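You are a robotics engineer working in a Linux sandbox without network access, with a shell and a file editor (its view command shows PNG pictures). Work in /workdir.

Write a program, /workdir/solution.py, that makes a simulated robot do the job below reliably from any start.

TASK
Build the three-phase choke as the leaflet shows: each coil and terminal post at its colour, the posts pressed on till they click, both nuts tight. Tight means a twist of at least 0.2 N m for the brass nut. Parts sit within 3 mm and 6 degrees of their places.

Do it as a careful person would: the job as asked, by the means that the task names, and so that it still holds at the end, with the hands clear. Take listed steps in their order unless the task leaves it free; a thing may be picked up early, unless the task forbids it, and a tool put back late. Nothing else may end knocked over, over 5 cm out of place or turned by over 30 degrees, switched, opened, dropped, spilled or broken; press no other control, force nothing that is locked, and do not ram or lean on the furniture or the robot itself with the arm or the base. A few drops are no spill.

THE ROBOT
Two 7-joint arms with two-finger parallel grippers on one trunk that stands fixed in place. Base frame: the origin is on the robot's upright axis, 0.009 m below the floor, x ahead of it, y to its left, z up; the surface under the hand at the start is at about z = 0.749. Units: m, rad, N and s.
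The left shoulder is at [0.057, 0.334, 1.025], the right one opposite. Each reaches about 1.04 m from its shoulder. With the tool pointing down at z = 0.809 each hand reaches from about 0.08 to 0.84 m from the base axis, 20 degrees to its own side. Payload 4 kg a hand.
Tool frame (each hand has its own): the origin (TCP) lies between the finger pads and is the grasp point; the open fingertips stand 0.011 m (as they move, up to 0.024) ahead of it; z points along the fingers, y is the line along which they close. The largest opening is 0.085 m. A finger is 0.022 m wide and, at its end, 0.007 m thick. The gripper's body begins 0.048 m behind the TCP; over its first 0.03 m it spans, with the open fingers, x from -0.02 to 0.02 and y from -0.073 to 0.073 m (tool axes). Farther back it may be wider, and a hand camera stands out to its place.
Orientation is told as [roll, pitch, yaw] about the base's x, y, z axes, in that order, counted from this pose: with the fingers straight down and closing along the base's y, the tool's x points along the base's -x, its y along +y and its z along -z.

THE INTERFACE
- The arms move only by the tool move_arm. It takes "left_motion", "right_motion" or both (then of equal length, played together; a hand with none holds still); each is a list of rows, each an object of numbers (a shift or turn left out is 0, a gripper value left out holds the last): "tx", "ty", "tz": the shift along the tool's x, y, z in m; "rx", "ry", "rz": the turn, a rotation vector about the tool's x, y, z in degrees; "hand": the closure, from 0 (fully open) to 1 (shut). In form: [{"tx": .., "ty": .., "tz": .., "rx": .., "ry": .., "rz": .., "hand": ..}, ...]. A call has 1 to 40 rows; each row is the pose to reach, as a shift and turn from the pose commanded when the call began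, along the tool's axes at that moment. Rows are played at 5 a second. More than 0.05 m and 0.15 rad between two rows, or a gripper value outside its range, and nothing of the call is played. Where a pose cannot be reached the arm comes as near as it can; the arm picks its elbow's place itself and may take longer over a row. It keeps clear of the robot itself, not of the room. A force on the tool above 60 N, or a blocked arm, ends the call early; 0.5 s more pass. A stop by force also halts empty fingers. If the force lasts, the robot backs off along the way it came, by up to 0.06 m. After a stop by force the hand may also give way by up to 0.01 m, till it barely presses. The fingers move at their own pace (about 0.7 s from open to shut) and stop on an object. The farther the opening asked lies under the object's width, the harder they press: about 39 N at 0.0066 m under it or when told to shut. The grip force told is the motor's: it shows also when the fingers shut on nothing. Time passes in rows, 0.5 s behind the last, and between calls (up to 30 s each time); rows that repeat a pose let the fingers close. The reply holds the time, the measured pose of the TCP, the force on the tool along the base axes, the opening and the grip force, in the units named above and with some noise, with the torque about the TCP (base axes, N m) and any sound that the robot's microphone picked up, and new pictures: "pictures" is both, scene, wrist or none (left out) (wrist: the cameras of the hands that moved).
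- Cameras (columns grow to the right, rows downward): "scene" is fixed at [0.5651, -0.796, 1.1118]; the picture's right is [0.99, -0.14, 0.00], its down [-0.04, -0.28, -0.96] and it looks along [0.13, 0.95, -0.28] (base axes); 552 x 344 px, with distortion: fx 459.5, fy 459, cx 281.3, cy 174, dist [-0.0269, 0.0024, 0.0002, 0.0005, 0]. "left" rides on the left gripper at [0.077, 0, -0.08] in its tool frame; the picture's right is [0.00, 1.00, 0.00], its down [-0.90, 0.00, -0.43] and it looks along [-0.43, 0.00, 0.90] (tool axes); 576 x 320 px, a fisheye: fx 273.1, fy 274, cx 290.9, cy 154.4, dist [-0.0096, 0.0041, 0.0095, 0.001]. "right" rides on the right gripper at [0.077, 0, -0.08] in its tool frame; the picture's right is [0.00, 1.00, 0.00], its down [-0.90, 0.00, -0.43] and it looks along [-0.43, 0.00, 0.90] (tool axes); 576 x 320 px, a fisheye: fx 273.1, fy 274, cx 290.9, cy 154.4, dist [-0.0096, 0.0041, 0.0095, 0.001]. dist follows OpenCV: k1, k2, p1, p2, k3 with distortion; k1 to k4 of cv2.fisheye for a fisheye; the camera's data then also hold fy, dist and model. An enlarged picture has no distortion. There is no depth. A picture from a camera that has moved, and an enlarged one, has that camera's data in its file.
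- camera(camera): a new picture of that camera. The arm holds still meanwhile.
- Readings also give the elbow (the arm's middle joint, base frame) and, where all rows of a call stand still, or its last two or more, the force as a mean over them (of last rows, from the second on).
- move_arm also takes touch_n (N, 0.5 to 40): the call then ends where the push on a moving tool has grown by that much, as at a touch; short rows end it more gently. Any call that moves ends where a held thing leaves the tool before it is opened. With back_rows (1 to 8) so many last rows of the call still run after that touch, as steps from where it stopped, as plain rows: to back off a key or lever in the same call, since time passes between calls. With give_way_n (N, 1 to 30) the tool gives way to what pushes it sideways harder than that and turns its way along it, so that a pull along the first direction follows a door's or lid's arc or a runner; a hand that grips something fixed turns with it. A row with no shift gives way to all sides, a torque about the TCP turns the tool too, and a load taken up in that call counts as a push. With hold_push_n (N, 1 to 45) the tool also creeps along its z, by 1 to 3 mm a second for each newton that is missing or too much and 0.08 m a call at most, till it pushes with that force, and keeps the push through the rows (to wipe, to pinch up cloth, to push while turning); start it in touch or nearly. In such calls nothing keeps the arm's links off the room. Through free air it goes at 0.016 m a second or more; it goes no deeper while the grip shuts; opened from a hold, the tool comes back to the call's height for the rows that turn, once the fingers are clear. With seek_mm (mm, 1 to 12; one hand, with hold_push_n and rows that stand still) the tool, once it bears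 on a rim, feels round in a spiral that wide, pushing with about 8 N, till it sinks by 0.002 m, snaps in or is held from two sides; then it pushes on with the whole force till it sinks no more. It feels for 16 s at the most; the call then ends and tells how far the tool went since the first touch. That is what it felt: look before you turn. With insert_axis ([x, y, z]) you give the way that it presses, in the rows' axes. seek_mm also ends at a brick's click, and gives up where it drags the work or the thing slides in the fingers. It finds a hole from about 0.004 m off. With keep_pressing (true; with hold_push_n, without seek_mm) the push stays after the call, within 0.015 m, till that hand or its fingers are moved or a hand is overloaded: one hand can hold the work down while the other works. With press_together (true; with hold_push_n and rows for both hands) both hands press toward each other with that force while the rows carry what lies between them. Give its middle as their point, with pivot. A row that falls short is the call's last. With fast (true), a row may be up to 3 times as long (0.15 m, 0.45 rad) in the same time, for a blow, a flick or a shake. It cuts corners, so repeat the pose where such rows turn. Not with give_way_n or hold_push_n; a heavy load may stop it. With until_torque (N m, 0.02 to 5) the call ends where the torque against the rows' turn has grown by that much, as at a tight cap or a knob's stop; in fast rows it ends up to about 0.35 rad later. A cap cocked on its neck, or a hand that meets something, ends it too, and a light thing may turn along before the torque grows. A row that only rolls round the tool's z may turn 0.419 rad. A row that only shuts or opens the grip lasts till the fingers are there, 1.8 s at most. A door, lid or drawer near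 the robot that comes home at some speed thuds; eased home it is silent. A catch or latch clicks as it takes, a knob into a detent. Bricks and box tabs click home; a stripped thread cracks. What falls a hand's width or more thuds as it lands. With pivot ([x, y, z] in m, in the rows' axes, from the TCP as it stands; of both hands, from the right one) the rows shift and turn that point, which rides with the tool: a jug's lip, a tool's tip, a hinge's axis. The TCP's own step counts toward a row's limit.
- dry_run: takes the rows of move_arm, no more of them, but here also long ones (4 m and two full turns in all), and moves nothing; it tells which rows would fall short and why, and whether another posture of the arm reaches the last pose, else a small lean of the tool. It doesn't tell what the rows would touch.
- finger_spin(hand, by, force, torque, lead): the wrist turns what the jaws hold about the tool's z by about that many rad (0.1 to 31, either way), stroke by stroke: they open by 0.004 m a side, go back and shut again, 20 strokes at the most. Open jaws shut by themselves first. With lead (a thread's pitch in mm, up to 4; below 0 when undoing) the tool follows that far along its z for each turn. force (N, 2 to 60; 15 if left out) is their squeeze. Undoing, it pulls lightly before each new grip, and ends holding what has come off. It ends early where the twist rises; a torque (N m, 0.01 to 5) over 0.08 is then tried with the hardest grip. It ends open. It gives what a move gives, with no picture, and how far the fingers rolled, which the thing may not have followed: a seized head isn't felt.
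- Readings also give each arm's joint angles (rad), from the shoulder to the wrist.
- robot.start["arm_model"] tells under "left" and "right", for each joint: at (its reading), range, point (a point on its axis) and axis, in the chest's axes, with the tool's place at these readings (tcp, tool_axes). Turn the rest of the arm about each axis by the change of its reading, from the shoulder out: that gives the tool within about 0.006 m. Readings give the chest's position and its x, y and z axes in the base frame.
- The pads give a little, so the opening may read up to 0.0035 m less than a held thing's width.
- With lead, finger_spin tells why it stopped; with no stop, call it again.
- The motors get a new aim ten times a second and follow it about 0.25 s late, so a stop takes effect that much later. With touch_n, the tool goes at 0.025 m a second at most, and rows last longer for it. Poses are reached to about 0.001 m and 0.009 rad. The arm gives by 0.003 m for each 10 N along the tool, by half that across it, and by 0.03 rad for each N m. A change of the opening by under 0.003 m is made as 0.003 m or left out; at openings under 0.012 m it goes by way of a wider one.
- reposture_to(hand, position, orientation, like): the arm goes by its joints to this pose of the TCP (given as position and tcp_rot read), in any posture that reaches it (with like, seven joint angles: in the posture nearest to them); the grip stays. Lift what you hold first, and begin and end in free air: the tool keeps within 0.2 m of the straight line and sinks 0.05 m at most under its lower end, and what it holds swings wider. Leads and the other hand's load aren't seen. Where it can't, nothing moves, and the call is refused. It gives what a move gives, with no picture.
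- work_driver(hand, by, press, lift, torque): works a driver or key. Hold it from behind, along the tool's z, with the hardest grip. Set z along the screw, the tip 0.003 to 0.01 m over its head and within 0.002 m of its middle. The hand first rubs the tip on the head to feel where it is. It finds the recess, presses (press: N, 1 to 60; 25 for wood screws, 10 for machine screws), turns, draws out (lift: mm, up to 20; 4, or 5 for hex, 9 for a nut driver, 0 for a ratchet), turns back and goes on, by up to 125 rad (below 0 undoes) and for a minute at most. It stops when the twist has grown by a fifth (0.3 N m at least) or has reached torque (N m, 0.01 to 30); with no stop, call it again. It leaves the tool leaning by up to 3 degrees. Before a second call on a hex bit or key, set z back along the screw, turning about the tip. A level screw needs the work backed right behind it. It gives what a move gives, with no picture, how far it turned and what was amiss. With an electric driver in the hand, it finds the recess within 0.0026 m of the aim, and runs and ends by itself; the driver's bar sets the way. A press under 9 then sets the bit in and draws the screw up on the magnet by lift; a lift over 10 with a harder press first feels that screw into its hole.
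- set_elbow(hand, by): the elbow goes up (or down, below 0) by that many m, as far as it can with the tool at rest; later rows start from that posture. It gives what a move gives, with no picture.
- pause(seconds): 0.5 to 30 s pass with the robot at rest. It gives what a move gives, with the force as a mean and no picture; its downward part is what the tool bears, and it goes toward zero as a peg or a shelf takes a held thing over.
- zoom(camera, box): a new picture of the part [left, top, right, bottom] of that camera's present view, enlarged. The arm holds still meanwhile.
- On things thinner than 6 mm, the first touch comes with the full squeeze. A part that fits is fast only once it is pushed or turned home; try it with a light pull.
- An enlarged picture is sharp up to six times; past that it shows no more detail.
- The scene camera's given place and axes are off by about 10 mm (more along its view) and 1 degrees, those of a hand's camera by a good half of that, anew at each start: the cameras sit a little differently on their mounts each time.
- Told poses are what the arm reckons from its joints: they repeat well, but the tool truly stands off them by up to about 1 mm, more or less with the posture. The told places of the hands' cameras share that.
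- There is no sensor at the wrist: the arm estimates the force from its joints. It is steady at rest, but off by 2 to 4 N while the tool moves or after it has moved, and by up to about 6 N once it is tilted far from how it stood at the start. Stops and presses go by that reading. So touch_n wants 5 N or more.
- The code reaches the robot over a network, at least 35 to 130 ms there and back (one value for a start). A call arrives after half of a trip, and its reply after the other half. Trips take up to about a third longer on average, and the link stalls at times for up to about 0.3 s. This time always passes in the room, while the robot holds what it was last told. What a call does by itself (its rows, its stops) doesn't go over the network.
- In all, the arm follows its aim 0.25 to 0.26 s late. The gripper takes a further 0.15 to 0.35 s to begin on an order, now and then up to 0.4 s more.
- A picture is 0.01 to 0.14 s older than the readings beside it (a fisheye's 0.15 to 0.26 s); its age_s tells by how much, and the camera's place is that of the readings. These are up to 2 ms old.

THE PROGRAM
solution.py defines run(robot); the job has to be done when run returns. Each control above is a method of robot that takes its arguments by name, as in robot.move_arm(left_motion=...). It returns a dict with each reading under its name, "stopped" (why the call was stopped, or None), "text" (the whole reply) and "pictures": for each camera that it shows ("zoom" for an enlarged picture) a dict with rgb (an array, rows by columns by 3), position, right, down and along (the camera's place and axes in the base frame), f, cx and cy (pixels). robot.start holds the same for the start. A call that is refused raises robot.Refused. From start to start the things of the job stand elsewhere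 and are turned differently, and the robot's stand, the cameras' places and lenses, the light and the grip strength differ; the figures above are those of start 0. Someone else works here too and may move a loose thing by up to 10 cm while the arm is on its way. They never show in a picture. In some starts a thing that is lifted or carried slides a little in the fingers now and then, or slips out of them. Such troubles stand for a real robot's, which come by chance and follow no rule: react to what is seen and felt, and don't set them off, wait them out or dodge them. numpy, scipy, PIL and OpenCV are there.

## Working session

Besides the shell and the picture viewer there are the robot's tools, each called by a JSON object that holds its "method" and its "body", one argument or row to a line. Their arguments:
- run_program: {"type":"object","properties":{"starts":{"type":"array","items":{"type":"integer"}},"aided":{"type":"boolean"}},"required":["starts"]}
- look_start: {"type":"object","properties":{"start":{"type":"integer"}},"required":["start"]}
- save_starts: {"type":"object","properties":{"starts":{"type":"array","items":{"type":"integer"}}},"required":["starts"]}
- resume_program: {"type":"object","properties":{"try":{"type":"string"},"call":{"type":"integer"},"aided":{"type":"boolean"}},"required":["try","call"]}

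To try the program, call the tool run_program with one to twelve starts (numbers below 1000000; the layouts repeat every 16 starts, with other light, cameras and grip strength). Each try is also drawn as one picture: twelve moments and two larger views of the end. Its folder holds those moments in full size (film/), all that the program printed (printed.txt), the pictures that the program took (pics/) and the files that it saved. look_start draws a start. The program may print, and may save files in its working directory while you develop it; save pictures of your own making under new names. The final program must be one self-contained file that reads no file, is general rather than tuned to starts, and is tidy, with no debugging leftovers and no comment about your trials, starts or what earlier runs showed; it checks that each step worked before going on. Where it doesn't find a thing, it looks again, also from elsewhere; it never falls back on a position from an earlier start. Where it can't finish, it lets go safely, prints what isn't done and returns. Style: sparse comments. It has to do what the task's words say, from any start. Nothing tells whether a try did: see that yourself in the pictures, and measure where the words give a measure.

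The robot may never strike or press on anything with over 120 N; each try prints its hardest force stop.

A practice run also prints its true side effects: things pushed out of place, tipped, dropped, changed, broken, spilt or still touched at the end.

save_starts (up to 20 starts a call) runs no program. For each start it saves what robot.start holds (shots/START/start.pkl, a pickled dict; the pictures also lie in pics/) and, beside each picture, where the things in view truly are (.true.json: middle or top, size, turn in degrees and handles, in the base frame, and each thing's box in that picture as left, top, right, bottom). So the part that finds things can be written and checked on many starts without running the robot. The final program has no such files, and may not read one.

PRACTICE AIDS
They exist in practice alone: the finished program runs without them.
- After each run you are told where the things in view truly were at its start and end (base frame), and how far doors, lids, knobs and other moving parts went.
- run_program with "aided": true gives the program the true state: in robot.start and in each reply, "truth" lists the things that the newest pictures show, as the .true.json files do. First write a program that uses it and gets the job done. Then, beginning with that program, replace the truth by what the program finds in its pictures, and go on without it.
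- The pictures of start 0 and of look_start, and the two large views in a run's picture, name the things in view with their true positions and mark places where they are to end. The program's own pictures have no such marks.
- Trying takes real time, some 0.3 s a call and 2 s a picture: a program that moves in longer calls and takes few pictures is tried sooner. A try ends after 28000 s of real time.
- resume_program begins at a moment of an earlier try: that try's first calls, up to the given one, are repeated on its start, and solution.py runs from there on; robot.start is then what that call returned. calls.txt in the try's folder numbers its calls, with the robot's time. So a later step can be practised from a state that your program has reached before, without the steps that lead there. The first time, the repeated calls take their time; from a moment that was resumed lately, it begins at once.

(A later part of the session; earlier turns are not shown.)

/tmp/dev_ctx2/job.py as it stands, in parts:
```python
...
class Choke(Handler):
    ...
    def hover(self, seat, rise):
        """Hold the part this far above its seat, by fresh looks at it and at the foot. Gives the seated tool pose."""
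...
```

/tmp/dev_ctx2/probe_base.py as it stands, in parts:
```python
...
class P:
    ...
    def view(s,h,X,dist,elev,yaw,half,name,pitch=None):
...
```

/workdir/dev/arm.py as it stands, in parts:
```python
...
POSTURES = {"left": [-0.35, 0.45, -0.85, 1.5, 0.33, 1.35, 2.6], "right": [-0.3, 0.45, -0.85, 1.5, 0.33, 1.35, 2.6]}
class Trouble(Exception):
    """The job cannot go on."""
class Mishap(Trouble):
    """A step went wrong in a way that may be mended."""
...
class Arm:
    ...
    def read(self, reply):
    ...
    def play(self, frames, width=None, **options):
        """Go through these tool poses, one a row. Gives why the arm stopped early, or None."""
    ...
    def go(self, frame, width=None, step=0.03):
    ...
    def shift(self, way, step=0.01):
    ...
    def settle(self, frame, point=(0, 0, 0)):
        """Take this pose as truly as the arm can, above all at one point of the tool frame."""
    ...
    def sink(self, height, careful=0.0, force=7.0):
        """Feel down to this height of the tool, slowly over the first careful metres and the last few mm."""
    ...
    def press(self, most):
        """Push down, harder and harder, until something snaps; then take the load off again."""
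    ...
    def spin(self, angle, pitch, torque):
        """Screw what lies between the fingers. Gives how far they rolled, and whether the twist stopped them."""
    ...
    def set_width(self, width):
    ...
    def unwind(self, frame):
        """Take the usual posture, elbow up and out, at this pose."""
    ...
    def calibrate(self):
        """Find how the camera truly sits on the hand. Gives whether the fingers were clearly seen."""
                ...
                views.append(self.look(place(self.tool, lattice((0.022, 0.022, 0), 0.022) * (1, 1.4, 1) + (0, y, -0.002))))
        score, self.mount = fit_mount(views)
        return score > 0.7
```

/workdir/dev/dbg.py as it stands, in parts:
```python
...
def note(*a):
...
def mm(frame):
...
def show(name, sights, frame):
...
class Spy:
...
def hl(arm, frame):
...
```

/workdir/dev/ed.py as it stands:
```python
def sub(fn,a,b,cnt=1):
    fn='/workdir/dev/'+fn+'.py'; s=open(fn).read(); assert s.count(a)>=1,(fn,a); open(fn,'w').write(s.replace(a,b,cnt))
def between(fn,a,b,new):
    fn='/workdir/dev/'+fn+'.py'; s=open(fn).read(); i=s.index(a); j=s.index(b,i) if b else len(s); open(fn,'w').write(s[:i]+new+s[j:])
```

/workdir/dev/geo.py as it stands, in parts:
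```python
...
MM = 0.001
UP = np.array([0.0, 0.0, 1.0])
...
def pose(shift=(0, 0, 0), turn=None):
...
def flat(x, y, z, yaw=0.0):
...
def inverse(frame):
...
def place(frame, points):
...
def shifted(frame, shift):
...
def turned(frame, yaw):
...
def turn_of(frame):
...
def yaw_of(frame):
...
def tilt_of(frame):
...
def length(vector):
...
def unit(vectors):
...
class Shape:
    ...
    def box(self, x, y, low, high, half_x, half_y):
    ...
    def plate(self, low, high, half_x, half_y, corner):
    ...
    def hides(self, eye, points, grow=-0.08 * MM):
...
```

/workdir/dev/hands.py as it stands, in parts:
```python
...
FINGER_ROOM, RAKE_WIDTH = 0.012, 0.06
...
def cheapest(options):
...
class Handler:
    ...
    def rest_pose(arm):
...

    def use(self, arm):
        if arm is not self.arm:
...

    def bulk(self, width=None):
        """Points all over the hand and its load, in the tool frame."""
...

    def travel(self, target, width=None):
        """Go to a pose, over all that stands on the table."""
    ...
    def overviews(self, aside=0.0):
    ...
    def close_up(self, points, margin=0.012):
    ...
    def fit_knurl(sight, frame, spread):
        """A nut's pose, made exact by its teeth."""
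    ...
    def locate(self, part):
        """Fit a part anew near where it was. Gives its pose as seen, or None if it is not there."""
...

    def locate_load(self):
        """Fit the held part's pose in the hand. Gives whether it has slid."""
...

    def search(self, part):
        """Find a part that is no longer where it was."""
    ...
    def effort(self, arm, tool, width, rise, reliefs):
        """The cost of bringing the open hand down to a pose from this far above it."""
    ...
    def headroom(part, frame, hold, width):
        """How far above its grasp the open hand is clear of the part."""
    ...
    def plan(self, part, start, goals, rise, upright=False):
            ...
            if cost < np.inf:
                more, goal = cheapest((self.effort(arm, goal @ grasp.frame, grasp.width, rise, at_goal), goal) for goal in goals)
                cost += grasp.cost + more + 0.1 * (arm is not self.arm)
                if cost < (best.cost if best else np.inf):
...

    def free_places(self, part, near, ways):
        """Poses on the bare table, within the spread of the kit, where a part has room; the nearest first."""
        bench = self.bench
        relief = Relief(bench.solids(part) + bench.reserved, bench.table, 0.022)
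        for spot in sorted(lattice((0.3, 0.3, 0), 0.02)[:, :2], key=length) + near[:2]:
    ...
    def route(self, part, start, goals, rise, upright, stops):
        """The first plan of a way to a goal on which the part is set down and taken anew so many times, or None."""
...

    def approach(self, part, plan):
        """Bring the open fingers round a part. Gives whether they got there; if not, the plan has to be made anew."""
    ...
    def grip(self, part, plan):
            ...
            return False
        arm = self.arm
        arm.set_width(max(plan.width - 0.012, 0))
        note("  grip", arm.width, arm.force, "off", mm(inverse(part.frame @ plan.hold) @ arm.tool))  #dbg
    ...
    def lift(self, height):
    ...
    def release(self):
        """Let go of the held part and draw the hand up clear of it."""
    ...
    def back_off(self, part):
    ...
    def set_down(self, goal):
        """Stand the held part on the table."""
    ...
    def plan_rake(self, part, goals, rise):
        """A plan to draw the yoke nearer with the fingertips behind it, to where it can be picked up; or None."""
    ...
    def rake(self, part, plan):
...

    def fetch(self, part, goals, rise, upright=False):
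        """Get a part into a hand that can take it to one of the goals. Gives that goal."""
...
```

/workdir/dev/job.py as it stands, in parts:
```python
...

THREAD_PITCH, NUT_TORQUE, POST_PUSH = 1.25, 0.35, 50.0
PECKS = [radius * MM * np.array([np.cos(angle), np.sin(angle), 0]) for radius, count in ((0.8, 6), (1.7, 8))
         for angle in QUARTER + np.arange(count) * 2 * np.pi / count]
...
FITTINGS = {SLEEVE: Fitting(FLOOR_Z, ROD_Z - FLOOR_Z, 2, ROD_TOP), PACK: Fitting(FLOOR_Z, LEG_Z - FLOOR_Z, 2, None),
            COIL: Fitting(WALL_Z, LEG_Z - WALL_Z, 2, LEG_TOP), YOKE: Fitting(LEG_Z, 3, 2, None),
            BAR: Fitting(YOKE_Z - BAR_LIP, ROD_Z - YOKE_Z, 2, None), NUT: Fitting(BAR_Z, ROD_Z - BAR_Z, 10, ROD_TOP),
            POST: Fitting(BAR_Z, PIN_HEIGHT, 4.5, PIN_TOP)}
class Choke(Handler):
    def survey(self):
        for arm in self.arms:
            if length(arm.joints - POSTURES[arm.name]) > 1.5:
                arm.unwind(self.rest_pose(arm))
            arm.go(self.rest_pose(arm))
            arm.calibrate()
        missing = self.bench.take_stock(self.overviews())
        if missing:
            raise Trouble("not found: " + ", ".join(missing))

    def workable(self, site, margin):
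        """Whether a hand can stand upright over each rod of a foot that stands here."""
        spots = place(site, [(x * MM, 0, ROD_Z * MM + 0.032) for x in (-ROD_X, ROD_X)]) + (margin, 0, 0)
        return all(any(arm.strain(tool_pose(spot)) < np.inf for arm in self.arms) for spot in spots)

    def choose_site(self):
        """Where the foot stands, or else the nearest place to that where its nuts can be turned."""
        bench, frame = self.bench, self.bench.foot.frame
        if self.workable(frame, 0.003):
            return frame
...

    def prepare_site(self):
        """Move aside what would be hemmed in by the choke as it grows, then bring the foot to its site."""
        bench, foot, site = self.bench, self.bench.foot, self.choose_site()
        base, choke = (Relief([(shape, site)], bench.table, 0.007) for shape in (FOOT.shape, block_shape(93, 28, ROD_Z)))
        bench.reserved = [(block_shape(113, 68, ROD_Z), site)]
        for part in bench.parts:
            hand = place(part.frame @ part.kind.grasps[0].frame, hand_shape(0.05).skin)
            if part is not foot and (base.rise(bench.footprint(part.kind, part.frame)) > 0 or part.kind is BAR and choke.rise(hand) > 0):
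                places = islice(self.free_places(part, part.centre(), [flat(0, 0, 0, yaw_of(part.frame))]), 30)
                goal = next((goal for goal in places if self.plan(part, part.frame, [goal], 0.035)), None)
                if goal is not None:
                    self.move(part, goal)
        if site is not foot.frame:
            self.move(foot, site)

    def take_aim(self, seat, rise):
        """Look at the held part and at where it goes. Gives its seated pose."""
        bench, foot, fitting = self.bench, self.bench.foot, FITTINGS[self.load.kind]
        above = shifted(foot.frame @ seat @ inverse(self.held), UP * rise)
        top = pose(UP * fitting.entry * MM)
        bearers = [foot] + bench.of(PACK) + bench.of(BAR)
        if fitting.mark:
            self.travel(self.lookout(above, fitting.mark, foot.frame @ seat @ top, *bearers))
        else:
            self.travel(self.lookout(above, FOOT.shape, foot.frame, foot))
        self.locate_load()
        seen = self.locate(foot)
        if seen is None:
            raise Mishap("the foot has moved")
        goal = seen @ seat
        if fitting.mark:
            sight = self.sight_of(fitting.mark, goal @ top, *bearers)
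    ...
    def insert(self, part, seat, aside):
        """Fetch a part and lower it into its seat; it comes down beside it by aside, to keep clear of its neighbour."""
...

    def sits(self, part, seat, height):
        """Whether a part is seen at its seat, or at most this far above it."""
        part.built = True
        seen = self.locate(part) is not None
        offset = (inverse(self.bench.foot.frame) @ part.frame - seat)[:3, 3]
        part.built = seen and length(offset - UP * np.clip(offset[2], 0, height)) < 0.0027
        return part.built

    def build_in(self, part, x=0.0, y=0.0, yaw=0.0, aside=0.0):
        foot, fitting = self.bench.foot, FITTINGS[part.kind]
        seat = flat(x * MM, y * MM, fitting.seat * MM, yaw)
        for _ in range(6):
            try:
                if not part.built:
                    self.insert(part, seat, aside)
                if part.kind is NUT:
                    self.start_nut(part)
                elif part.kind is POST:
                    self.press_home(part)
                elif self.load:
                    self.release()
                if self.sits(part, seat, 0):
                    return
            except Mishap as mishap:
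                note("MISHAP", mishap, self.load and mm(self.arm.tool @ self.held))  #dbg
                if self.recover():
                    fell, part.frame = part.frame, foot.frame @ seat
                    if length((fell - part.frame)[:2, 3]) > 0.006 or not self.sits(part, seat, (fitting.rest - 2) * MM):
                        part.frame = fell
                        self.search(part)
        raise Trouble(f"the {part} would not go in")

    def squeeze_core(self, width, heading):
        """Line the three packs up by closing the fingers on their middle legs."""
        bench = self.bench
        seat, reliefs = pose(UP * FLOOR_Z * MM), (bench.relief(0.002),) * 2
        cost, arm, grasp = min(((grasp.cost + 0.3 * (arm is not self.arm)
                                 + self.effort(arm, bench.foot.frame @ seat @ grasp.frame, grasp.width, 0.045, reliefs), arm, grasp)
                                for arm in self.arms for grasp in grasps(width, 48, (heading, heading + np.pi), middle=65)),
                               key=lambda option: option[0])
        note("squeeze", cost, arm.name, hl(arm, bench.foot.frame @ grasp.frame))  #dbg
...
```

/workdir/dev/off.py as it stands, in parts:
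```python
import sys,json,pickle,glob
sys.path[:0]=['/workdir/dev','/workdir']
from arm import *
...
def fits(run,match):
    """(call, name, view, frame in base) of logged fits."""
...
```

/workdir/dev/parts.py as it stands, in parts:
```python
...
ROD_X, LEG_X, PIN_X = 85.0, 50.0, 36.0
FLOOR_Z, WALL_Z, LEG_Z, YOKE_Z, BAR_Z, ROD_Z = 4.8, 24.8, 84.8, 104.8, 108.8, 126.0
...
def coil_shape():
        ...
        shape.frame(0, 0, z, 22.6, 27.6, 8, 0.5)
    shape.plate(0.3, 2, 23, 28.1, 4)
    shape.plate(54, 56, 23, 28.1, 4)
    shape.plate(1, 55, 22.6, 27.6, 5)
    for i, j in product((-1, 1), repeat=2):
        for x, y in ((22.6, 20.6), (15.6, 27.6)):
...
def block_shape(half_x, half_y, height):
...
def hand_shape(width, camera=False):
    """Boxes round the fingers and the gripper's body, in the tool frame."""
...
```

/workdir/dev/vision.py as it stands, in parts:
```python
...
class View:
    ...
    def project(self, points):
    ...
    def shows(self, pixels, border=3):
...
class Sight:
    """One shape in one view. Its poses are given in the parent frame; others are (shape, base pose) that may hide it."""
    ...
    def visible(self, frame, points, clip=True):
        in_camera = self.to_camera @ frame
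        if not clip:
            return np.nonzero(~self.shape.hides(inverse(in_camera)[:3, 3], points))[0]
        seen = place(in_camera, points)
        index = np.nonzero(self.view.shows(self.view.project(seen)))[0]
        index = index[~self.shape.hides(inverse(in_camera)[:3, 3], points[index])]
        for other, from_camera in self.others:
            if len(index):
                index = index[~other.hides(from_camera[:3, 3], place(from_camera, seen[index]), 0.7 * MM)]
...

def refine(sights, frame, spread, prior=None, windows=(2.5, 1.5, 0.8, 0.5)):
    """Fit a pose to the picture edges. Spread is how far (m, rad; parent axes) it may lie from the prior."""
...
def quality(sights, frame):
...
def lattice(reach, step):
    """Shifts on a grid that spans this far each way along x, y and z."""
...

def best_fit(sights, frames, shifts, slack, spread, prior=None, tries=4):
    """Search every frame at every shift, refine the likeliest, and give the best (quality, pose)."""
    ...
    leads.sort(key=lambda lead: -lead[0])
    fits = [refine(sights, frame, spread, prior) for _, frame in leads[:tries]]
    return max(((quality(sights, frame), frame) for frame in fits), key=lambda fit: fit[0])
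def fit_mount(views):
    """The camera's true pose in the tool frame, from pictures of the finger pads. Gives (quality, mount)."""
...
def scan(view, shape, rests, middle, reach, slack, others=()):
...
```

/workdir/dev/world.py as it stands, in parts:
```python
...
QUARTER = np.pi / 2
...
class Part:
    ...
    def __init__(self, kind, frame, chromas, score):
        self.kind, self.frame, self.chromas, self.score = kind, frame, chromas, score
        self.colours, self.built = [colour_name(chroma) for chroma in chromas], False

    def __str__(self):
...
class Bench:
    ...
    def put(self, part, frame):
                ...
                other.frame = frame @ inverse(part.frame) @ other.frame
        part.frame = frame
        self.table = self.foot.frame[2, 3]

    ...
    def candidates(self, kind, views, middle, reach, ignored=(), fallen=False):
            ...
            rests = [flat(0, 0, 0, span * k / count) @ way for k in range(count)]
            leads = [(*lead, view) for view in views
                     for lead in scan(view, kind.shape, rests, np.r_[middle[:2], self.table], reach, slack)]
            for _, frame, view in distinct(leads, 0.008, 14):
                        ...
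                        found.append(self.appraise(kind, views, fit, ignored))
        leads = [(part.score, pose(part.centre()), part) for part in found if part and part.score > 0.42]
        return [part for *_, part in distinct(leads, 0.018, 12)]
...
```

```bash
cd /workdir && python3 - <<'E'
import sys; sys.path.insert(0,'dev')
from ed import *
sub('parts','''    shape.plate(0.3, 2, 23, 28.1, 4)
    shape.plate(54, 56, 23, 28.1, 4)
    shape.plate(1, 55, 22.6, 27.6, 5)
''','''    for (low, high, inset), side in product(((0.3, 2, 0), (1, 55, 0.25), (54, 56, 0)), (-1, 1)):
        shape.box(side * (17 - inset), 0, low, high, 6 - inset, 24 - 6 * inset)
        shape.box(0, side * (22.05 - inset), low, high, 19 - 6 * inset, 6.05 - inset)
''')
sub('vision','''        in_camera = self.to_camera @ frame
        if not clip:
            return np.nonzero(~self.shape.hides(inverse(in_camera)[:3, 3], points))[0]
        seen = place(in_camera, points)
        index = np.nonzero(self.view.shows(self.view.project(seen)))[0]
        index = index[~self.shape.hides(inverse(in_camera)[:3, 3], points[index])]
''','''        in_camera = self.to_camera @ frame
        eye, seen = inverse(in_camera)[:3, 3], place(in_camera, points)
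        index = np.nonzero(~self.shape.hides(eye, points))[0]
        if not clip:
            return index
        grazing = self.shape.hides(eye, points[index] + 0.01 * unit(eye - points[index]), 0.5 * MM)
        index = index[self.view.shows(self.view.project(seen[index])) & ~grazing]
''')
E
cat > /tmp/h1.py <<'E'
import sys,time,re; sys.path.insert(0,'/workdir/dev')
from off import *
import world; from world import *
np.set_printoptions(precision=1,suppress=True)
K={'foot':FOOT,'bar':BAR,'pack':PACK,'yoke':YOKE,'coil':COIL,'sleeve':SLEEVE,'nut':NUT,'post':POST}
for run in sys.argv[2:]:
    L=open(f'/workdir/runs/{run}/log.txt').read().split('\n'); mv={}; first={}; g=False
    for l in L:
        if ' grip ' in l: g=True
        if 'in hand' in l:
            c=int(l[1:].split()[0]); mv[c]=np.array([float(x) for x in re.findall(r'-?\d+\.?\d*',l.split('moved')[1])])*1e-3; first[c]=g; g=False
    for c,name,v,fr in fits(run,lambda c,n:n.startswith('held') and re.search(sys.argv[1],n)):
        kind=K[name.split()[-1]]; h=inverse(v.tool)@fr; m=mv[c]
        if first[c]: prior=pose(h[:3,3]-m[:3],pose(turn=-m[3:6])[:3,:3]@h[:3,:3])
        S=[Sight(v,kind.shape,v.tool)]; down=-v.tool[2,:3]; tight=(0.001,0.0004,0.0004,0.005,0.006,0.006)
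        h0=refine(S,prior,tight,prior,(1.5,.8,.5)); q0=quality(S,h0)
        c1=[refine(S,shifted(prior,down*d*MM),(.001,.0004,.001,.005,.006,.006),None,(1.2,.8,.5)) for d in (2,4,6,8)]
        q1,h1=max(((quality(S,h),h) for h in c1),key=lambda a:a[0])
        q2,h2=best_fit(S,[pose(turn=(0,t,0))@prior for t in np.arange(-6,7)*.03],lattice((.008,0,.012),MM),.8*MM,(0.004,0.0004,0.004,0.006,0.1,0.006),prior)
        f=lambda q,h:f"{q:.2f} {(h-prior)[[0,2],3]*1e3} {turn_of(h@inverse(prior))[1]*1e3:.0f}"
        if first[c] or q0<max(q1,q2)-.03: print(run[2:].replace('start',''),c,name[5:].split()[-1],f'l{np.arccos(down[2]):.1f}',f(q0,h0),'|',f(q1,h1),'|',f(q2,h2))
E
python3 /tmp/h1.py . 013_start0 013_start10 > /tmp/a.txt & python3 /tmp/h1.py . 013_start14 012_start5 012_start14 > /tmp/b.txt; wait; cat /tmp/a.txt /tmp/b.txt | sed 's/\[ /[/g;s/  */ /g'
```

```text
3_0 38 bar l0.0 0.94 [0. 0.1] -0 | 0.94 [0. 0.1] 0 | 0.94 [0. 0.1] -0
3_0 54 foot l0.2 0.89 [-0.4 -1.3] 13 | 0.73 [-0.2 -0.3] 8 | 0.90 [-0.4 -1.4] 14
3_0 73 sleeve l0.6 0.84 [-0. -0.2] 9 | 0.70 [-0.4 2.6] -22 | 0.84 [0.2 -0.9] 38
3_0 99 sleeve l0.7 0.88 [0.7 -0.7] -4 | 0.83 [0.7 1. ] 9 | 0.90 [1. -1.1] 39
3_0 103 sleeve l0.7 0.87 [0.8 -0.8] 6 | 0.83 [0.7 1. ] 10 | 0.90 [1. -1.1] 37
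3_0 121 pack l0.3 0.89 [-0.6 0.3] -7 | 0.89 [-0.6 0.4] -8 | 0.89 [-0.6 0.3] -8
3_0 143 pack l0.2 0.76 [-0.4 0.1] -2 | 0.76 [-0.4 0.1] -2 | 0.76 [-0.4 0.1] -2
3_0 169 pack l0.3 0.37 [0.2 0.4] 6 | 0.74 [1.1 3.2] 6 | 0.74 [1.1 3.2] 7
3_0 172 pack l0.3 0.38 [0.2 0.5] 5 | 0.75 [1.1 3.1] 6 | 0.75 [1.1 3.1] 7
3_0 210 coil l0.4 0.75 [-0.7 0.4] -7 | 0.51 [0. 2.3] -12 | 0.81 [1.2 -1.2] 2
3_0 228 coil l0.6 0.85 [0.1 0.2] 1 | 0.85 [0.1 0.2] 1 | 0.85 [0.1 0.2] 1
3_0 282 coil l0.6 0.86 [0.2 0.5] 3 | 0.86 [0.2 0.5] 3 | 0.86 [0.2 0.5] 3
3_0 351 coil l0.6 0.86 [-0.2 0.2] 3 | 0.86 [-0.2 0.3] 3 | 0.86 [-0.2 0.2] 3
3_0 362 coil l0.5 0.82 [-0.2 0.2] 4 | 0.82 [-0.2 0.3] 4 | 0.87 [3. 2.1] 71
3_0 365 coil l0.5 0.82 [-0.2 0.2] 4 | 0.82 [-0.2 0.3] 4 | 0.87 [3. 2.1] 71
3_0 368 coil l0.5 0.82 [-0.2 0.2] 4 | 0.82 [-0.2 0.3] 4 | 0.87 [3. 2.1] 71
3_0 423 coil l0.6 0.85 [0.2 0.2] 2 | 0.85 [0.2 0.2] 2 | 0.85 [0.2 0.2] 2
3_0 478 coil l0.0 0.27 [0.4 1.4] 21 | 0.72 [-0.7 3. ] -30 | 0.79 [-0.7 2.5] -46
3_0 497 coil l0.4 0.74 [0.1 1.2] 13 | 0.74 [0.1 1.3] 13 | 0.81 [1.6 1.1] 33
3_0 501 coil l0.4 0.73 [0.3 1.1] 15 | 0.73 [0.2 1.2] 15 | 0.80 [1.6 1.1] 34
3_0 522 coil l0.3 0.75 [-0.3 0.2] -3 | 0.50 [-0.3 3.4] 2 | 0.74 [-0.3 0.1] -12
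3_0 536 coil l0.1 0.78 [-0.1 -0.8] -1 | 0.44 [-1.5 2.4] -14 | 0.78 [-0.1 -0.9] -1
3_0 544 coil l0.1 0.53 [0.3 -1.1] 2 | 0.30 [-1.1 -0.1] -41 | 0.64 [-5.9 -3.6] -110
3_0 567 yoke l0.5 0.88 [0.9 0.5] 1 | 0.93 [-0.2 0.1] 2 | 0.88 [0.9 0.6] 2
3_0 570 yoke l0.5 0.88 [0.9 0.5] 1 | 0.93 [-0.2 0.1] 2 | 0.88 [0.9 0.6] 2
3_0 587 bar l0.5 0.95 [0.1 -0. ] 0 | 0.95 [0.1 0. ] 1 | 0.96 [0.1 -0. ] -0
3_10 39 bar l0.0 0.94 [-0.2 0.7] 3 | 0.94 [-0.2 0.7] 3 | 0.94 [-0.2 0.7] 3
3_10 61 sleeve l0.3 0.79 [0.5 -0.8] 2 | 0.71 [0. 1.3] -10 | 0.80 [0.5 -0.2] 15
3_10 85 sleeve l0.3 0.86 [0.3 -0.5] 0 | 0.75 [-0.2 1.7] -10 | 0.86 [0.3 -0.6] -0
3_10 109 pack l0.0 0.89 [0.2 -0.2] 2 | 0.89 [0.2 -0.2] 2 | 0.89 [0.2 -0.3] 2
3_10 129 pack l0.0 0.36 [0.3 -0.2] 6 | 0.81 [0.5 4.1] 8 | 0.81 [0.5 4.2] 9
3_10 132 pack l0.0 0.37 [0.2 0.5] 3 | 0.88 [0.5 4.2] 10 | 0.88 [0.6 4.2] 10
3_10 154 pack l0.1 0.81 [-0.1 0.1] 2 | 0.81 [-0.1 0.1] 2 | 0.81 [-0.1 0.1] 2
3_10 189 coil l0.0 0.79 [-0.2 -0.1] -0 | 0.50 [-0.5 1.9] -6 | 0.79 [-0.3 -0.1] -1
3_10 210 coil l0.2 0.74 [-0. -0.7] 4 | 0.54 [-1.1 1.2] -9 | 0.75 [0.1 -0.8] 4
3_10 235 coil l0.0 0.80 [-0.5 0.1] -4 | 0.49 [-1. 2.2] -10 | 0.80 [-0.5 0.1] -4
3_10 268 yoke l0.7 0.90 [0.2 0.8] 8 | 0.90 [0.2 0.9] 8 | 0.90 [0.1 0.9] 12
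3_10 288 bar l0.0 0.89 [0.5 0. ] 4 | 0.89 [0.5 0.1] 4 | 0.90 [0.5 0. ] 5
3_14 41 sleeve l0.3 0.88 [0.4 -0.5] 4 | 0.77 [-0.1 1.4] -8 | 0.88 [0.4 -0.6] 3
3_14 62 sleeve l0.3 0.81 [0.6 -0.2] 2 | 0.73 [0.1 1.8] -8 | 0.82 [0.6 -0.1] 4
3_14 83 pack l0.2 0.93 [-0.6 0.2] -4 | 0.93 [-0.6 0.3] -4 | 0.93 [-0.6 0.3] -4
3_14 106 pack l0.3 0.81 [-0.2 0.3] -1 | 0.81 [-0.2 0.3] -1 | 0.81 [-0.2 0.3] -1
3_14 129 pack l0.4 0.80 [-0.1 0.3] 0 | 0.80 [-0.1 0.3] 0 | 0.80 [-0.1 0.3] 0
3_14 169 coil l0.0 0.79 [-0.7 0. ] 2 | 0.46 [-1.7 3.6] 3 | 0.79 [-0.7 0.1] 2
3_14 189 coil l0.1 0.79 [-0.1 -0.1] 1 | 0.51 [-1.1 2.2] -5 | 0.79 [-0.1 -0.1] 1
3_14 211 coil l0.0 0.79 [-0.2 -0.5] 0 | 0.46 [-0.8 1.5] -11 | 0.79 [-0.3 -0.5] 0
3_14 233 yoke l0.8 0.92 [-0.4 0. ] -2 | 0.92 [-0.5 0.2] 0 | 0.87 [0.7 -4.3] 3
3_14 254 bar l0.0 0.90 [-0.3 0.2] 3 | 0.91 [-0.3 0.2] 3 | 0.91 [-0.3 0.2] 3
2_5 38 bar l0.0 0.94 [-0.5 0.1] -1 | 0.94 [-0.5 0.1] -1 | 0.94 [-0.5 0.1] -1
2_5 55 sleeve l0.3 0.81 [0.2 -0.9] -5 | 0.68 [-0.3 1.3] -14 | 0.81 [0.2 -1. ] -7
2_5 75 sleeve l0.3 0.85 [-0.3 -0.3] -5 | 0.77 [-0.7 1.5] -13 | 0.86 [-0.3 -0.4] -6
2_5 95 pack l0.3 0.92 [-0.4 0. ] -6 | 0.92 [-0.4 0.1] -6 | 0.92 [-0.4 0. ] -7
2_5 114 pack l0.4 0.87 [0.2 -0. ] -1 | 0.87 [0.2 -0. ] -1 | 0.87 [0.2 -0. ] -1
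2_5 133 pack l0.4 0.87 [0. 0.] -1 | 0.87 [0. 0.1] -1 | 0.87 [0. 0.] -1
2_5 169 coil l0.0 0.79 [0. -0.1] 3 | 0.49 [-0.7 2. ] -9 | 0.79 [0.1 -0.2] 3
2_5 190 coil l0.0 0.80 [0.1 -0.3] -2 | 0.51 [-0.6 2. ] -5 | 0.80 [0.1 -0.3] -2
2_5 208 coil l0.0 0.81 [-0.1 0. ] 1 | 0.48 [-0.7 2.2] -4 | 0.81 [-0.1 0. ] 1
2_5 235 yoke l0.0 0.87 [-0.4 0.3] -1 | 0.71 [0.1 0.7] 11 | 0.87 [-0.4 0.3] -1
2_5 255 bar l0.0 0.91 [-0.2 0. ] -0 | 0.91 [-0.2 0. ] -0 | 0.91 [-0.2 0. ] -0
2_5 276 nut l0.0 0.73 [-0.5 0.6] -8 | 0.73 [-0.6 0.7] -8 | 0.73 [-0.6 0.6] -11
2_5 317 nut l0.0 0.72 [-0.3 0.6] -7 | 0.72 [-0.5 0.8] -10 | 0.72 [-0.5 0.7] -11
2_5 332 nut l0.0 0.73 [-0.9 0.9] -12 | 0.73 [-1.1 1. ] -16 | 0.73 [-1.2 1.1] -17
2_5 403 post l0.1 0.89 [-0. -0.4] -2 | 0.68 [0.4 -2.4] -128 | 0.89 [-0. -0.5] -2
2_5 427 post l0.0 0.92 [-0.1 -0. ] -1 | 0.74 [0.5 -2.2] -135 | 0.92 [-0.1 -0. ] -1
2_5 453 post l0.0 0.94 [-0.1 0.1] -2 | 0.73 [0.6 -2.1] -139 | 0.94 [-0.1 0.1] -2
2_14 40 sleeve l0.3 0.83 [0.3 -0.5] -2 | 0.68 [-0.3 1.7] -8 | 0.83 [0.3 -0.6] -2
2_14 60 sleeve l0.3 0.87 [0.9 -0.4] 2 | 0.75 [0.3 1.8] -7 | 0.87 [0.9 -0.5] 2
2_14 82 pack l0.2 0.93 [-0.3 0. ] -3 | 0.93 [-0.3 0.1] -3 | 0.93 [-0.3 0. ] -3
2_14 104 pack l0.3 0.49 [0.3 -0.7] 12 | 0.85 [1.4 2.7] 12 | 0.84 [1.5 2.7] 13
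2_14 126 pack l0.4 0.78 [-0. 0.2] 0 | 0.78 [-0. 0.2] 0 | 0.78 [-0. 0.2] 0
2_14 161 coil l0.0 0.78 [-0.8 -0.2] 1 | 0.44 [-2. 2.9] -22 | 0.78 [-0.9 -0.1] 1
2_14 182 coil l0.1 0.80 [-0.2 -0.3] 2 | 0.50 [-1.1 2. ] -5 | 0.80 [-0.2 -0.3] 2
2_14 204 coil l0.0 0.80 [-0.7 0.1] 0 | 0.47 [-1.2 2.1] -11 | 0.80 [-0.8 0.1] 0
2_14 242 coil l0.0 0.75 [-1.1 3.6] 16 | 0.78 [0.4 2.9] 28 | 0.79 [0.5 2.9] 29
```

```bash
cd /workdir && grep -h -e finger_spin -e spun -e "nut height" runs/012_start5/log.txt | sed 's/  */ /g' | cut -c1-330
```

```text
[283 679s] finger_spin None {'fingers rolled': 10.001, 'strokes': 5}
[283 679s] spun 10 10.001 False (h2.50 l0.02) [ 0.2 -0.5 25.3]
[292 697s] nut height 5.54
[293 758s] finger_spin None {'fingers rolled': 12.915, 'strokes': 5}
[293 758s] spun 24.3 12.915 False (h-0.40 l0.00) [-0.4 0.6 25.6]
[299 768s] nut height 3.0
[300 826s] finger_spin None {'fingers rolled': 11.572, 'strokes': 5}
[300 826s] spun 11.6 11.572 False (h0.93 l0.01) [ 0. -0.1 25.7]
[306 838s] nut height 1.02
[339 945s] finger_spin None {'fingers rolled': 10.001, 'strokes': 4}
[339 945s] spun 10 10.001 False (h-3.78 l0.02) [ 0.1 0.1 25.6]
[348 965s] nut height 5.72
[349 1031s] finger_spin None {'fingers rolled': 17.977, 'strokes': 6}
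[349 1031s] spun 25.3 17.977 False (h0.82 l0.01) [ 0.3 0. 24.5]
[358 1046s] nut height 2.07
[359 1089s] finger_spin None {'fingers rolled': 6.894, 'strokes': 4}
[359 1089s] spun 6.9 6.894 False (h-3.81 l0.02) [ 0. 0.2 26.6]
[368 1109s] nut height 0.71
[378 1123s] nut height 0.44
[379 1166s] finger_spin the twist at the wrist rose to the torque asked for {'fingers rolled': 5.236, 'strokes': 6}
[379 1166s] spun 17.3 5.236 True (h-2.44 l0.01) [ 0.1 0.2 26.1]
[389 1191s] nut height 0.11
[390 1229s] finger_spin the twist at the wrist rose to the torque asked for {'fingers rolled': 3.7, 'strokes': 4}
[390 1229s] spun 15.6 3.7 True (h2.48 l0.01) [ 0.2 -0.5 26.5]
```

```bash
cd /workdir && cp -r dev /tmp/dev_013 && python3 - <<'E'
import sys; sys.path.insert(0,'dev')
from ed import *
# ---- world
sub('world','''        self.colours, self.built = [colour_name(chroma) for chroma in chromas], False
''','''        self.colours, self.built, self.lost = [colour_name(chroma) for chroma in chromas], False, False
''')
sub('world','''        part.frame = frame
        self.table''','''        part.frame, part.lost = frame, False
        self.table''')
between('world','''            leads = [(*lead, view) for view in views
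''','''        leads = [(part.score''','''            leads = [(score, frame, view) for view in views
                     for score, frame in scan(view, kind.shape, rests, np.r_[middle[:2], self.table], reach, slack)
                     if relief.rise(place(frame, kind.centre[None]) * (1, 1, 0)) < self.table + (0.03 if kind in self.holders else 0.002)]
            turns = np.array([0] if count == 1 else [0, -0.4, 0.4]) * span / count
            for _, frame, view in distinct(leads, 0.008, 18):
                for half in ((0, np.pi) if kind is FOOT else (0,)):
                    _, fit = best_fit([Sight(view, kind.shape)], [turned(frame, half + turn) for turn in turns],
                                      lattice((3 * slack, 3 * slack, 0), slack / 2), slack / 2, self.leeway(kind, frame), None, 1,
                                      (slack / MM + 1, 2.5, 2.0, 1.5))
                    found.append(self.appraise(kind, views, fit, ignored))
''')
sub('vision','''def refine(sights, frame, spread, prior=None, windows=(2.5, 1.5, 0.8, 0.5)):''','''def refine(sights, frame, spread, prior, windows):''')
sub('vision','''prior=None, tries=4):''','''prior=None, tries=4, windows=(2.5, 1.5, 0.8, 0.5)):''')
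sub('vision','''refine(sights, frame, spread, prior) for''','''refine(sights, frame, spread, prior, windows) for''')
# ---- arm
sub('arm','''        score, self.mount = fit_mount(views)
        return score > 0.7''','''        score, self.mount = fit_mount(views)
        note("calibrated", round(score, 2), mm(inverse(self.told_mount) @ self.mount))  #dbg
        return score > 0.65''')
# ---- hands
between('hands','''    def use(self, arm):''','''    def bulk(''','''    def park(self):
        arm = self.arm
        self.travel(self.rest_pose(arm))
        if length(arm.joints - POSTURES[arm.name]) > 1.5:
            note("unwind", arm.joints)  #dbg
            arm.unwind(self.rest_pose(arm))

    def use(self, arm):
        if arm is not self.arm:
            self.park()
            self.arm = arm

''')
between('hands','''    def locate_load(self):''','''    def search(''','''    def holds_load(self):
        return self.arm.width > self.held_width - 0.0045

    def locate_load(self):
        """Fit the held part's pose in the hand. Gives whether it has slid."""
        part, before, skin = self.load, self.held, self.load.kind.shape.skin
        if not self.holds_load():
            raise Mishap(f"the {part} has slipped out")
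        view = self.close_up(place(self.arm.tool @ before, skin), 0.006)
        sights = [Sight(view, part.kind.shape, view.tool, self.bench.around(view.tool, part))]
        frames = [pose(turn=(0, tip, 0)) @ before for tip in np.arange(-6, 7) * 0.03]
        loose, firm = (0.004, 0.0004, 0.004, 0.006, 0.1, 0.006), (0.001, 0.0004, 0.0004, 0.005, 0.006, 0.006)
        score, held = best_fit(sights, frames, lattice((0.008, 0, 0.012), MM), 0.8 * MM, loose, before)
        steady = refine(sights, before, firm, before, (1.5, 0.8, 0.5))
        drift, slide = (np.abs(place(frame, skin) - place(before, skin)).max() for frame in (steady, held))
        slid = slide > 1.5 * MM and (drift > 2 * MM or score > quality(sights, steady) + 0.06)
        held = held if slid else steady
        note("  in hand", part, round(score, 2), "moved", np.round((held - before)[:3, 3] * 1e3, 2), np.round(turn_of(held @ inverse(before)) * 1e3), "SLID" * bool(slid))  #dbg
        show("held " + str(part), sights, held)  #dbg
        if quality(sights, held) < 0.4:
            raise Mishap(f"the {part} has shifted in the hand")
        self.held = self.fit_knurl(sights[0], held, firm) if part.kind is NUT else held
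        return slid

''')
sub('hands','''more, goal = cheapest((self.effort(arm, goal @ grasp.frame, grasp.width, rise, at_goal), goal) for goal in goals)''',
'''more, goal = cheapest((self.effort(arm, goal @ grasp.frame, grasp.width, rise, at_goal)
                                       + 5 * length((goal - goals[0])[:2, 3]), goal) for goal in goals)''')
between('hands','''    def approach(self, part, plan):''','''        arm = self.arm
        arm.set_width(max(plan''','''    def hover(self, part, plan):
        """Look at a part from just above its grasp. Gives whether it lies as planned."""
        self.use(plan.arm)
        before = part.frame = plan.start
        rise = UP * self.headroom(part, before, plan.hold, plan.width)
        self.travel(shifted(before @ plan.hold, rise), plan.width + FINGER_ROOM)
        if self.locate(part) is None:
            part.lost = True
            raise Mishap(f"the {part} is not where it was")
        return length((part.frame - before)[:3, 3]) < 0.006

    def descend(self, part, plan):
        """Bring the open fingers down round a part. Gives whether they got there."""
        arm, tool = self.arm, part.frame @ plan.hold
        rise = UP * self.headroom(part, part.frame, plan.hold, plan.width)
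        arm.settle(shifted(tool, rise), (0, 0, 0.01))
        if not arm.sink(tool[2, 3]):
            return True
        short = arm.tool[2, 3] - tool[2, 3]
        note("  touched", round(short * 1e3, 1))  #dbg
        arm.shift(UP * 0.002 if short < 0.003 else rise - UP * short)
        return short < 0.003

    def grip(self, part, plan):
        """Gives whether the fingers now hold the part."""
        if not (self.hover(part, plan) and self.descend(part, plan)):
            return False
''')
sub('hands','''    def free_places(self, part, near, ways):''','''    def free_places(self, part, near, ways, kept_clear=()):''')
sub('hands','''bench.solids(part) + bench.reserved, ''','''[*bench.solids(part), *bench.reserved, *kept_clear], ''')
between('hands','''    def fetch(self''',None,'''    def best_route(self, part, goals, rise, upright):
        """The first plan of the shortest way to a goal and how many stops that way has; or no plan."""
        for stops in (1, 2, 3) if tilt_of(part.frame) > 1 else (0, 1):
            plan = self.route(part, part.frame, goals, rise, upright, stops)
            if plan:
                break
        return plan, stops

    def make_way(self, part, *aims):
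        """Move aside a neighbour that keeps the hand from a part. Gives whether there was one."""
        bench, everything = self.bench, self.bench.parts
        for other in sorted(everything, key=lambda other: length(other.centre() - part.centre()))[1:7]:
            if other.kind in (COIL, POST, NUT, BAR) and not other.built:
                bench.parts = [thing for thing in everything if thing is not other]
                plan, _ = self.best_route(part, *aims)
                bench.parts = everything
                if plan and self.plan(other, other.frame, [other.frame], 0.035):
                    self.move_aside(other, [(hand_shape(round(plan.width + FINGER_ROOM, 3)), plan.start @ plan.hold)])
                    return True
        return False

    def fetch(self, part, goals, rise, upright=False):
        """Get a part into a hand that can take it to one of the goals. Gives that goal."""
        for _ in range(10):
            if part.lost:
                self.search(part)
            plan, stops = self.best_route(part, goals, rise, upright)
            if not plan:
                plan = part.kind is YOKE and self.plan_rake(part, goals, rise)
                if plan:
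                    self.rake(part, plan)
                elif not self.make_way(part, goals, rise, upright):
                    raise Trouble(f"the {part} is out of reach")
                continue
            note("plan", part, f"relay{stops} " + mm(plan.goal) if stops else "direct", plan.arm.name, round(plan.cost, 2), hl(plan.arm, plan.start @ plan.hold), hl(plan.arm, plan.goal @ plan.hold))  #dbg
            if self.grip(part, plan):
                self.lift(0.025)
                if not stops:
                    return plan.goal
                self.set_down(plan.goal)
        raise Trouble(f"the {part} could not be picked up")

    def move(self, part, goals):
        note("move", part, mm(inverse(part.frame) @ goals[0]))  #dbg
        self.set_down(self.fetch(part, goals, 0.035))
        if self.locate(part) is None:
            self.search(part)

    def move_aside(self, part, kept_clear=()):
        places = list(islice(self.free_places(part, part.centre(), [flat(0, 0, 0, yaw_of(part.frame))], kept_clear), 20))
        if not places:
            raise Trouble(f"there is no room to move the {part} aside")
        self.move(part, places)

    def recover(self):
        """After a mishap: get the hand clear and put down what it still holds."""
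        arm, part = self.arm, self.load
        arm.play([arm.aim] * 3)
        if part:
            part.frame, part.built = arm.tool @ self.held, False
            if not self.holds_load():
                self.load, part.lost = None, True
        self.lift(max(self.bench.relief(0.002, part).rise(place(arm.tool, self.bulk())), 0) + 0.01)
        if not self.load:
            return
        ways = [flat(0, 0, 0, turn_of(part.frame @ inverse(way))[2]) @ way for way in [np.eye(4)] + part.kind.falls]
        reliefs = (self.bench.relief(0.005, part),) * 2
        for goal in self.free_places(part, part.centre() - (0.08, 0, 0), ways):
            if self.effort(arm, goal @ inverse(self.held), self.held_width, 0.04, reliefs) < np.inf:
                return self.set_down(goal)
        raise Trouble(f"there is no room to put the {part} down")
''')
# ---- job
between('job','''    def survey(self):''','''    def workable(''','''    def survey(self):
        for arm in self.arms:
            if length(arm.joints - POSTURES[arm.name]) > 1.5:
                arm.unwind(self.rest_pose(arm))
            for turn in (0, 0.8, 1.6):
                arm.go(turned(self.rest_pose(arm), arm.side * turn))
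                if arm.calibrate():
                    break
            else:
                raise Trouble(f"the {arm.name} camera does not show its own fingers")
        views = []
        for aside in (0, 0.6, 1.2):
            views = views[-8:] + self.overviews(aside)
            missing = self.bench.take_stock(views)
            if not missing:
                return
        raise Trouble("not found: " + ", ".join(missing))

''')
between('job','''    def prepare_site(self):''','''    def take_aim(''','''    def prepare_site(self):
        """Move aside what would be hemmed in by the choke as it grows, then bring the foot to its site."""
        bench, foot = self.bench, self.bench.foot
        for part in bench.parts:
            if part.lost:
                self.search(part)
        site = foot.frame if any(part.built for part in bench.parts) else self.choose_site()
        base, choke = (Relief([(shape, site)], bench.table, 0.007) for shape in (FOOT.shape, block_shape(93, 28, ROD_Z)))
        bench.reserved = [(block_shape(113, 68, ROD_Z), site)]
        for part in [part for part in bench.parts if part is not foot and not part.built]:
            hand = place(part.frame @ part.kind.grasps[0].frame, hand_shape(0.05).skin)
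            if base.rise(bench.footprint(part.kind, part.frame)) > 0 or part.kind is BAR and choke.rise(hand) > 0:
                self.move_aside(part)
        if site is not foot.frame:
            self.move(foot, [site])

    def see_foot(self):
        seen = self.locate(self.bench.foot)
        if seen is None:
            self.bench.foot.lost = True
            raise Mishap("the foot has moved")
        return seen

''')
sub('job','''        seen = self.locate(foot)
        if seen is None:
            raise Mishap("the foot has moved")
        goal = seen @ seat
''','''        goal = self.see_foot() @ seat
''')
sub('job','''for radius, count in ((0.8, 6), (1.7, 8))''','''for radius, count in ((0, 1), (0.8, 6), (1.7, 8))''')
between('job','''    def sits(self''',None,'''    def sits(self, part, seat, height):
        """Whether a part is seen at its seat, or at most this many mm above it."""
        part.built = True
        seen = self.locate(part) is not None
        offset = (inverse(self.bench.foot.frame) @ part.frame - seat)[:3, 3] / MM
        part.built = seen and length(offset - UP * np.clip(offset[2], 0, height)) < 2.7
        part.lost = not seen
        return part.built

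    def build_in(self, part, x=0.0, y=0.0, yaw=0.0, aside=0.0):
        foot, fitting = self.bench.foot, FITTINGS[part.kind]
        seat = flat(x * MM, y * MM, fitting.seat * MM, yaw)
        if foot.lost:
            self.prepare_site()
        if part.lost and length((part.frame - foot.frame @ seat)[:2, 3]) < 0.006:
            part.frame = foot.frame @ seat
            self.sits(part, seat, fitting.rest - 2)
        if not part.built:
            self.insert(part, seat, aside)
        if part.kind is NUT:
            if self.load:
                self.turn_nut(part, 12)
            self.screw(part, 0.7)
        elif part.kind is POST:
            self.press_home(part)
        elif self.load:
            self.release()
        if not self.sits(part, seat, 0):
            raise Mishap(f"the {part} does not sit in its place")

    def squeeze_core(self, width, heading):
        """Line the three packs up by closing the fingers on their middle legs."""
        bench = self.bench
        if bench.foot.lost:
            self.prepare_site()
        seat, reliefs = pose(UP * FLOOR_Z * MM), (bench.relief(0.002),) * 2
        cost, arm, grasp = cheapest((grasp.cost + 0.3 * (arm is not self.arm)
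                                     + self.effort(arm, bench.foot.frame @ seat @ grasp.frame, grasp.width, 0.045, reliefs), arm, grasp)
                                    for arm in self.arms for grasp in grasps(width, 48, (heading, heading + np.pi), middle=65))
        if cost == np.inf:
            raise Trouble("the core is out of reach")
        note("squeeze", cost, arm.name, hl(arm, bench.foot.frame @ grasp.frame))  #dbg
        self.use(arm)
        self.travel(shifted(bench.foot.frame @ seat @ grasp.frame, UP * 0.045), grasp.width + FINGER_ROOM)
        tool = self.see_foot() @ seat @ grasp.frame
        arm.settle(shifted(tool, UP * 0.04))
        if not arm.sink(tool[2, 3]):
            arm.set_width(grasp.width - 0.012)
        lined_up = -0.004 < arm.width - grasp.width < 0.0008
        note("  squeezed", arm.width, arm.force, mm(inverse(tool) @ arm.tool))  #dbg
        arm.set_width(grasp.width + 0.008)
        self.lift(0.042)
        if not lined_up:
            raise Mishap("the packs do not line up")

    def reach_for(self, part):
        plan = self.plan(part, part.frame, [part.frame @ turn for turn in part.kind.turns], 0, part.kind is NUT)
        if plan is None:
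            raise Trouble(f"the {part} is out of reach")
        return plan

    def turn_nut(self, nut, angle):
        """One spell of turning with the fingers round the nut. Gives whether it came tight."""
        self.load = None
        rolled, tight = self.arm.spin(angle, THREAD_PITCH, NUT_TORQUE * (1 if angle > 0 else 2))
        note("  spun", round(angle, 1), rolled, tight, hl(self.arm, self.arm.tool), np.round((self.arm.tool - nut.frame)[:3, 3] * 1e3, 1))  #dbg
        nut.frame = shifted(nut.frame, -UP * np.copysign(rolled, angle) / (2 * np.pi) * THREAD_PITCH * MM)
        self.back_off(nut)
        return tight and angle > 0

    def screw(self, nut, gap):
        """Turn a nut until it stands this many mm over its seat or is tight on it. One that jams higher up is turned back."""
        tight = False
        for _ in range(14):
            plan = self.reach_for(nut)
            if not self.hover(nut, plan):
                continue
            height = (nut.frame[2, 3] - self.bench.table) / MM - BAR_Z
            note("  nut height", round(height, 2))  #dbg
            if height < (2 if tight else gap + 0.4):
                return
            angle = -10 if tight else min((height - gap) / THREAD_PITCH * 2 * np.pi, 31)
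            tight = self.descend(nut, plan) and self.turn_nut(nut, angle)
        raise Trouble("a nut does not run on its thread")

    def tighten(self, nut):
        self.screw(nut, -3)

    def press_home(self, post):
        for _ in range(4):
            if self.load or self.grip(post, self.reach_for(post)):
                sounds = len(self.arm.heard)
                self.arm.press(POST_PUSH)
                self.release()
                if [sound for sound in self.arm.heard[sounds:] if sound in ("snap", "pop")][-1:] == ["snap"]:
                    return
        raise Trouble(f"the {post} does not click")

    def leaflet(self):
        """The steps in their order, each with its name, what does it and what that is given."""
        bench, foot = self.bench, self.bench.foot
        sleeves, nuts = (sorted(bench.of(kind), key=lambda part: part.frame[:3, 3] @ foot.frame[:3, 0]) for kind in (SLEEVE, NUT))
        coils, posts = (sorted(bench.of(kind), key=lambda part: foot.colours.index(part.colours[0])) for kind in (COIL, POST))
        packs, far = sorted(bench.of(PACK), key=lambda part: part.frame[0, 3]), np.sign(foot.frame[0, 1])
        (yoke,), (bar,) = bench.of(YOKE), bench.of(BAR)

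        def fit(part, *where):
            return f"fit the {part}", self.build_in, part, *where

        return [("set up the foot", self.prepare_site),
                *map(fit, sleeves, (-ROD_X, ROD_X)),
                *(fit(pack, 0, far * y, 0, far * aside) for pack, y, aside in zip(packs, (11, 0.9, -10.1), (-2.5, -2.5, 0))),
                ("line up the packs", self.squeeze_core, 20, QUARTER),
                ("close up the packs", self.squeeze_core, 30, 0),
                *map(fit, coils, (-LEG_X, 0, LEG_X)),
                fit(yoke),
                fit(bar, 0, 0, 0 if bar.colours == foot.colours else np.pi),
                *map(fit, nuts, (-ROD_X, ROD_X)),
                *(("tighten a nut", self.tighten, nuts[k]) for k in (1, 0, 1)),
                *map(fit, posts, (-PIN_X, 0, PIN_X))]

    def persist(self, name, step, *given):
        """Do a step. After a mishap, clear up and do it again."""
        for attempt in range(ATTEMPTS):
            try:
                if attempt:
                    self.recover()
                return step(*given)
            except (Mishap, self.robot.Refused) as mishap:
                print(f"{name}: {mishap}")
                note("MISHAP", mishap, self.load and mm(self.arm.tool @ self.held))  #dbg
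        raise Trouble(f"could not {name}")

    def withdraw(self):
        """Put down what is held, if need be on whatever lies below, and take the hand away."""
        if self.load:
            with suppress(Trouble):
                self.recover()
        if self.load:
            self.arm.sink(self.bench.table)
            self.release()
        self.park()


def run(robot):
    robot = Spy(robot)  #dbg
    choke = Choke(robot)
    steps = [("find the kit and build the choke", choke.survey)]
    try:
        choke.persist(*steps[0])
        steps = choke.leaflet()
        while steps:
            choke.persist(*steps[0])
            steps.pop(0)
        print("The choke is built.")
    except Trouble as trouble:
        print(f"Stopped: {trouble}. Not done: {', '.join(step[0] for step in steps)}.")
    with suppress(Trouble):
        choke.persist("take the hands away", choke.withdraw)
''')
sub('job','''THREAD_PITCH, NUT_TORQUE, POST_PUSH = 1.25, 0.35, 50.0
''','''THREAD_PITCH, NUT_TORQUE, POST_PUSH, ATTEMPTS = 1.25, 0.35, 50.0, 8
''')
E
head -12 dev/geo.py; sed -n '/^def turned/,/^class/p' dev/geo.py
```

```text
import re
from collections import namedtuple
from functools import cached_property, lru_cache
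from itertools import islice, permutations, product

import cv2
import numpy as np
from scipy.ndimage import maximum_filter1d
from scipy.spatial.transform import Rotation

MM = 0.001
UP = np.array([0.0, 0.0, 1.0])
def turned(frame, yaw):
    return pose(frame[:3, 3], flat(0, 0, 0, yaw)[:3, :3] @ frame[:3, :3])


def turn_of(frame):
    return Rotation.from_matrix(frame[:3, :3]).as_rotvec()


def yaw_of(frame):
    return float(np.arctan2(frame[1, 0], frame[0, 0]))


def tilt_of(frame):
    return float(np.arccos(np.clip(frame[2, 2], -1, 1)))


def wrap(angle, period=2 * np.pi):
    return (angle + period / 2) % period - period / 2


def length(vector):
    return float(np.linalg.norm(vector))


def unit(vectors):
    return vectors / np.maximum(np.linalg.norm(vectors, axis=-1, keepdims=True), 1e-12)


# ---------------------------------------------------------------- shapes

class Shape:
```

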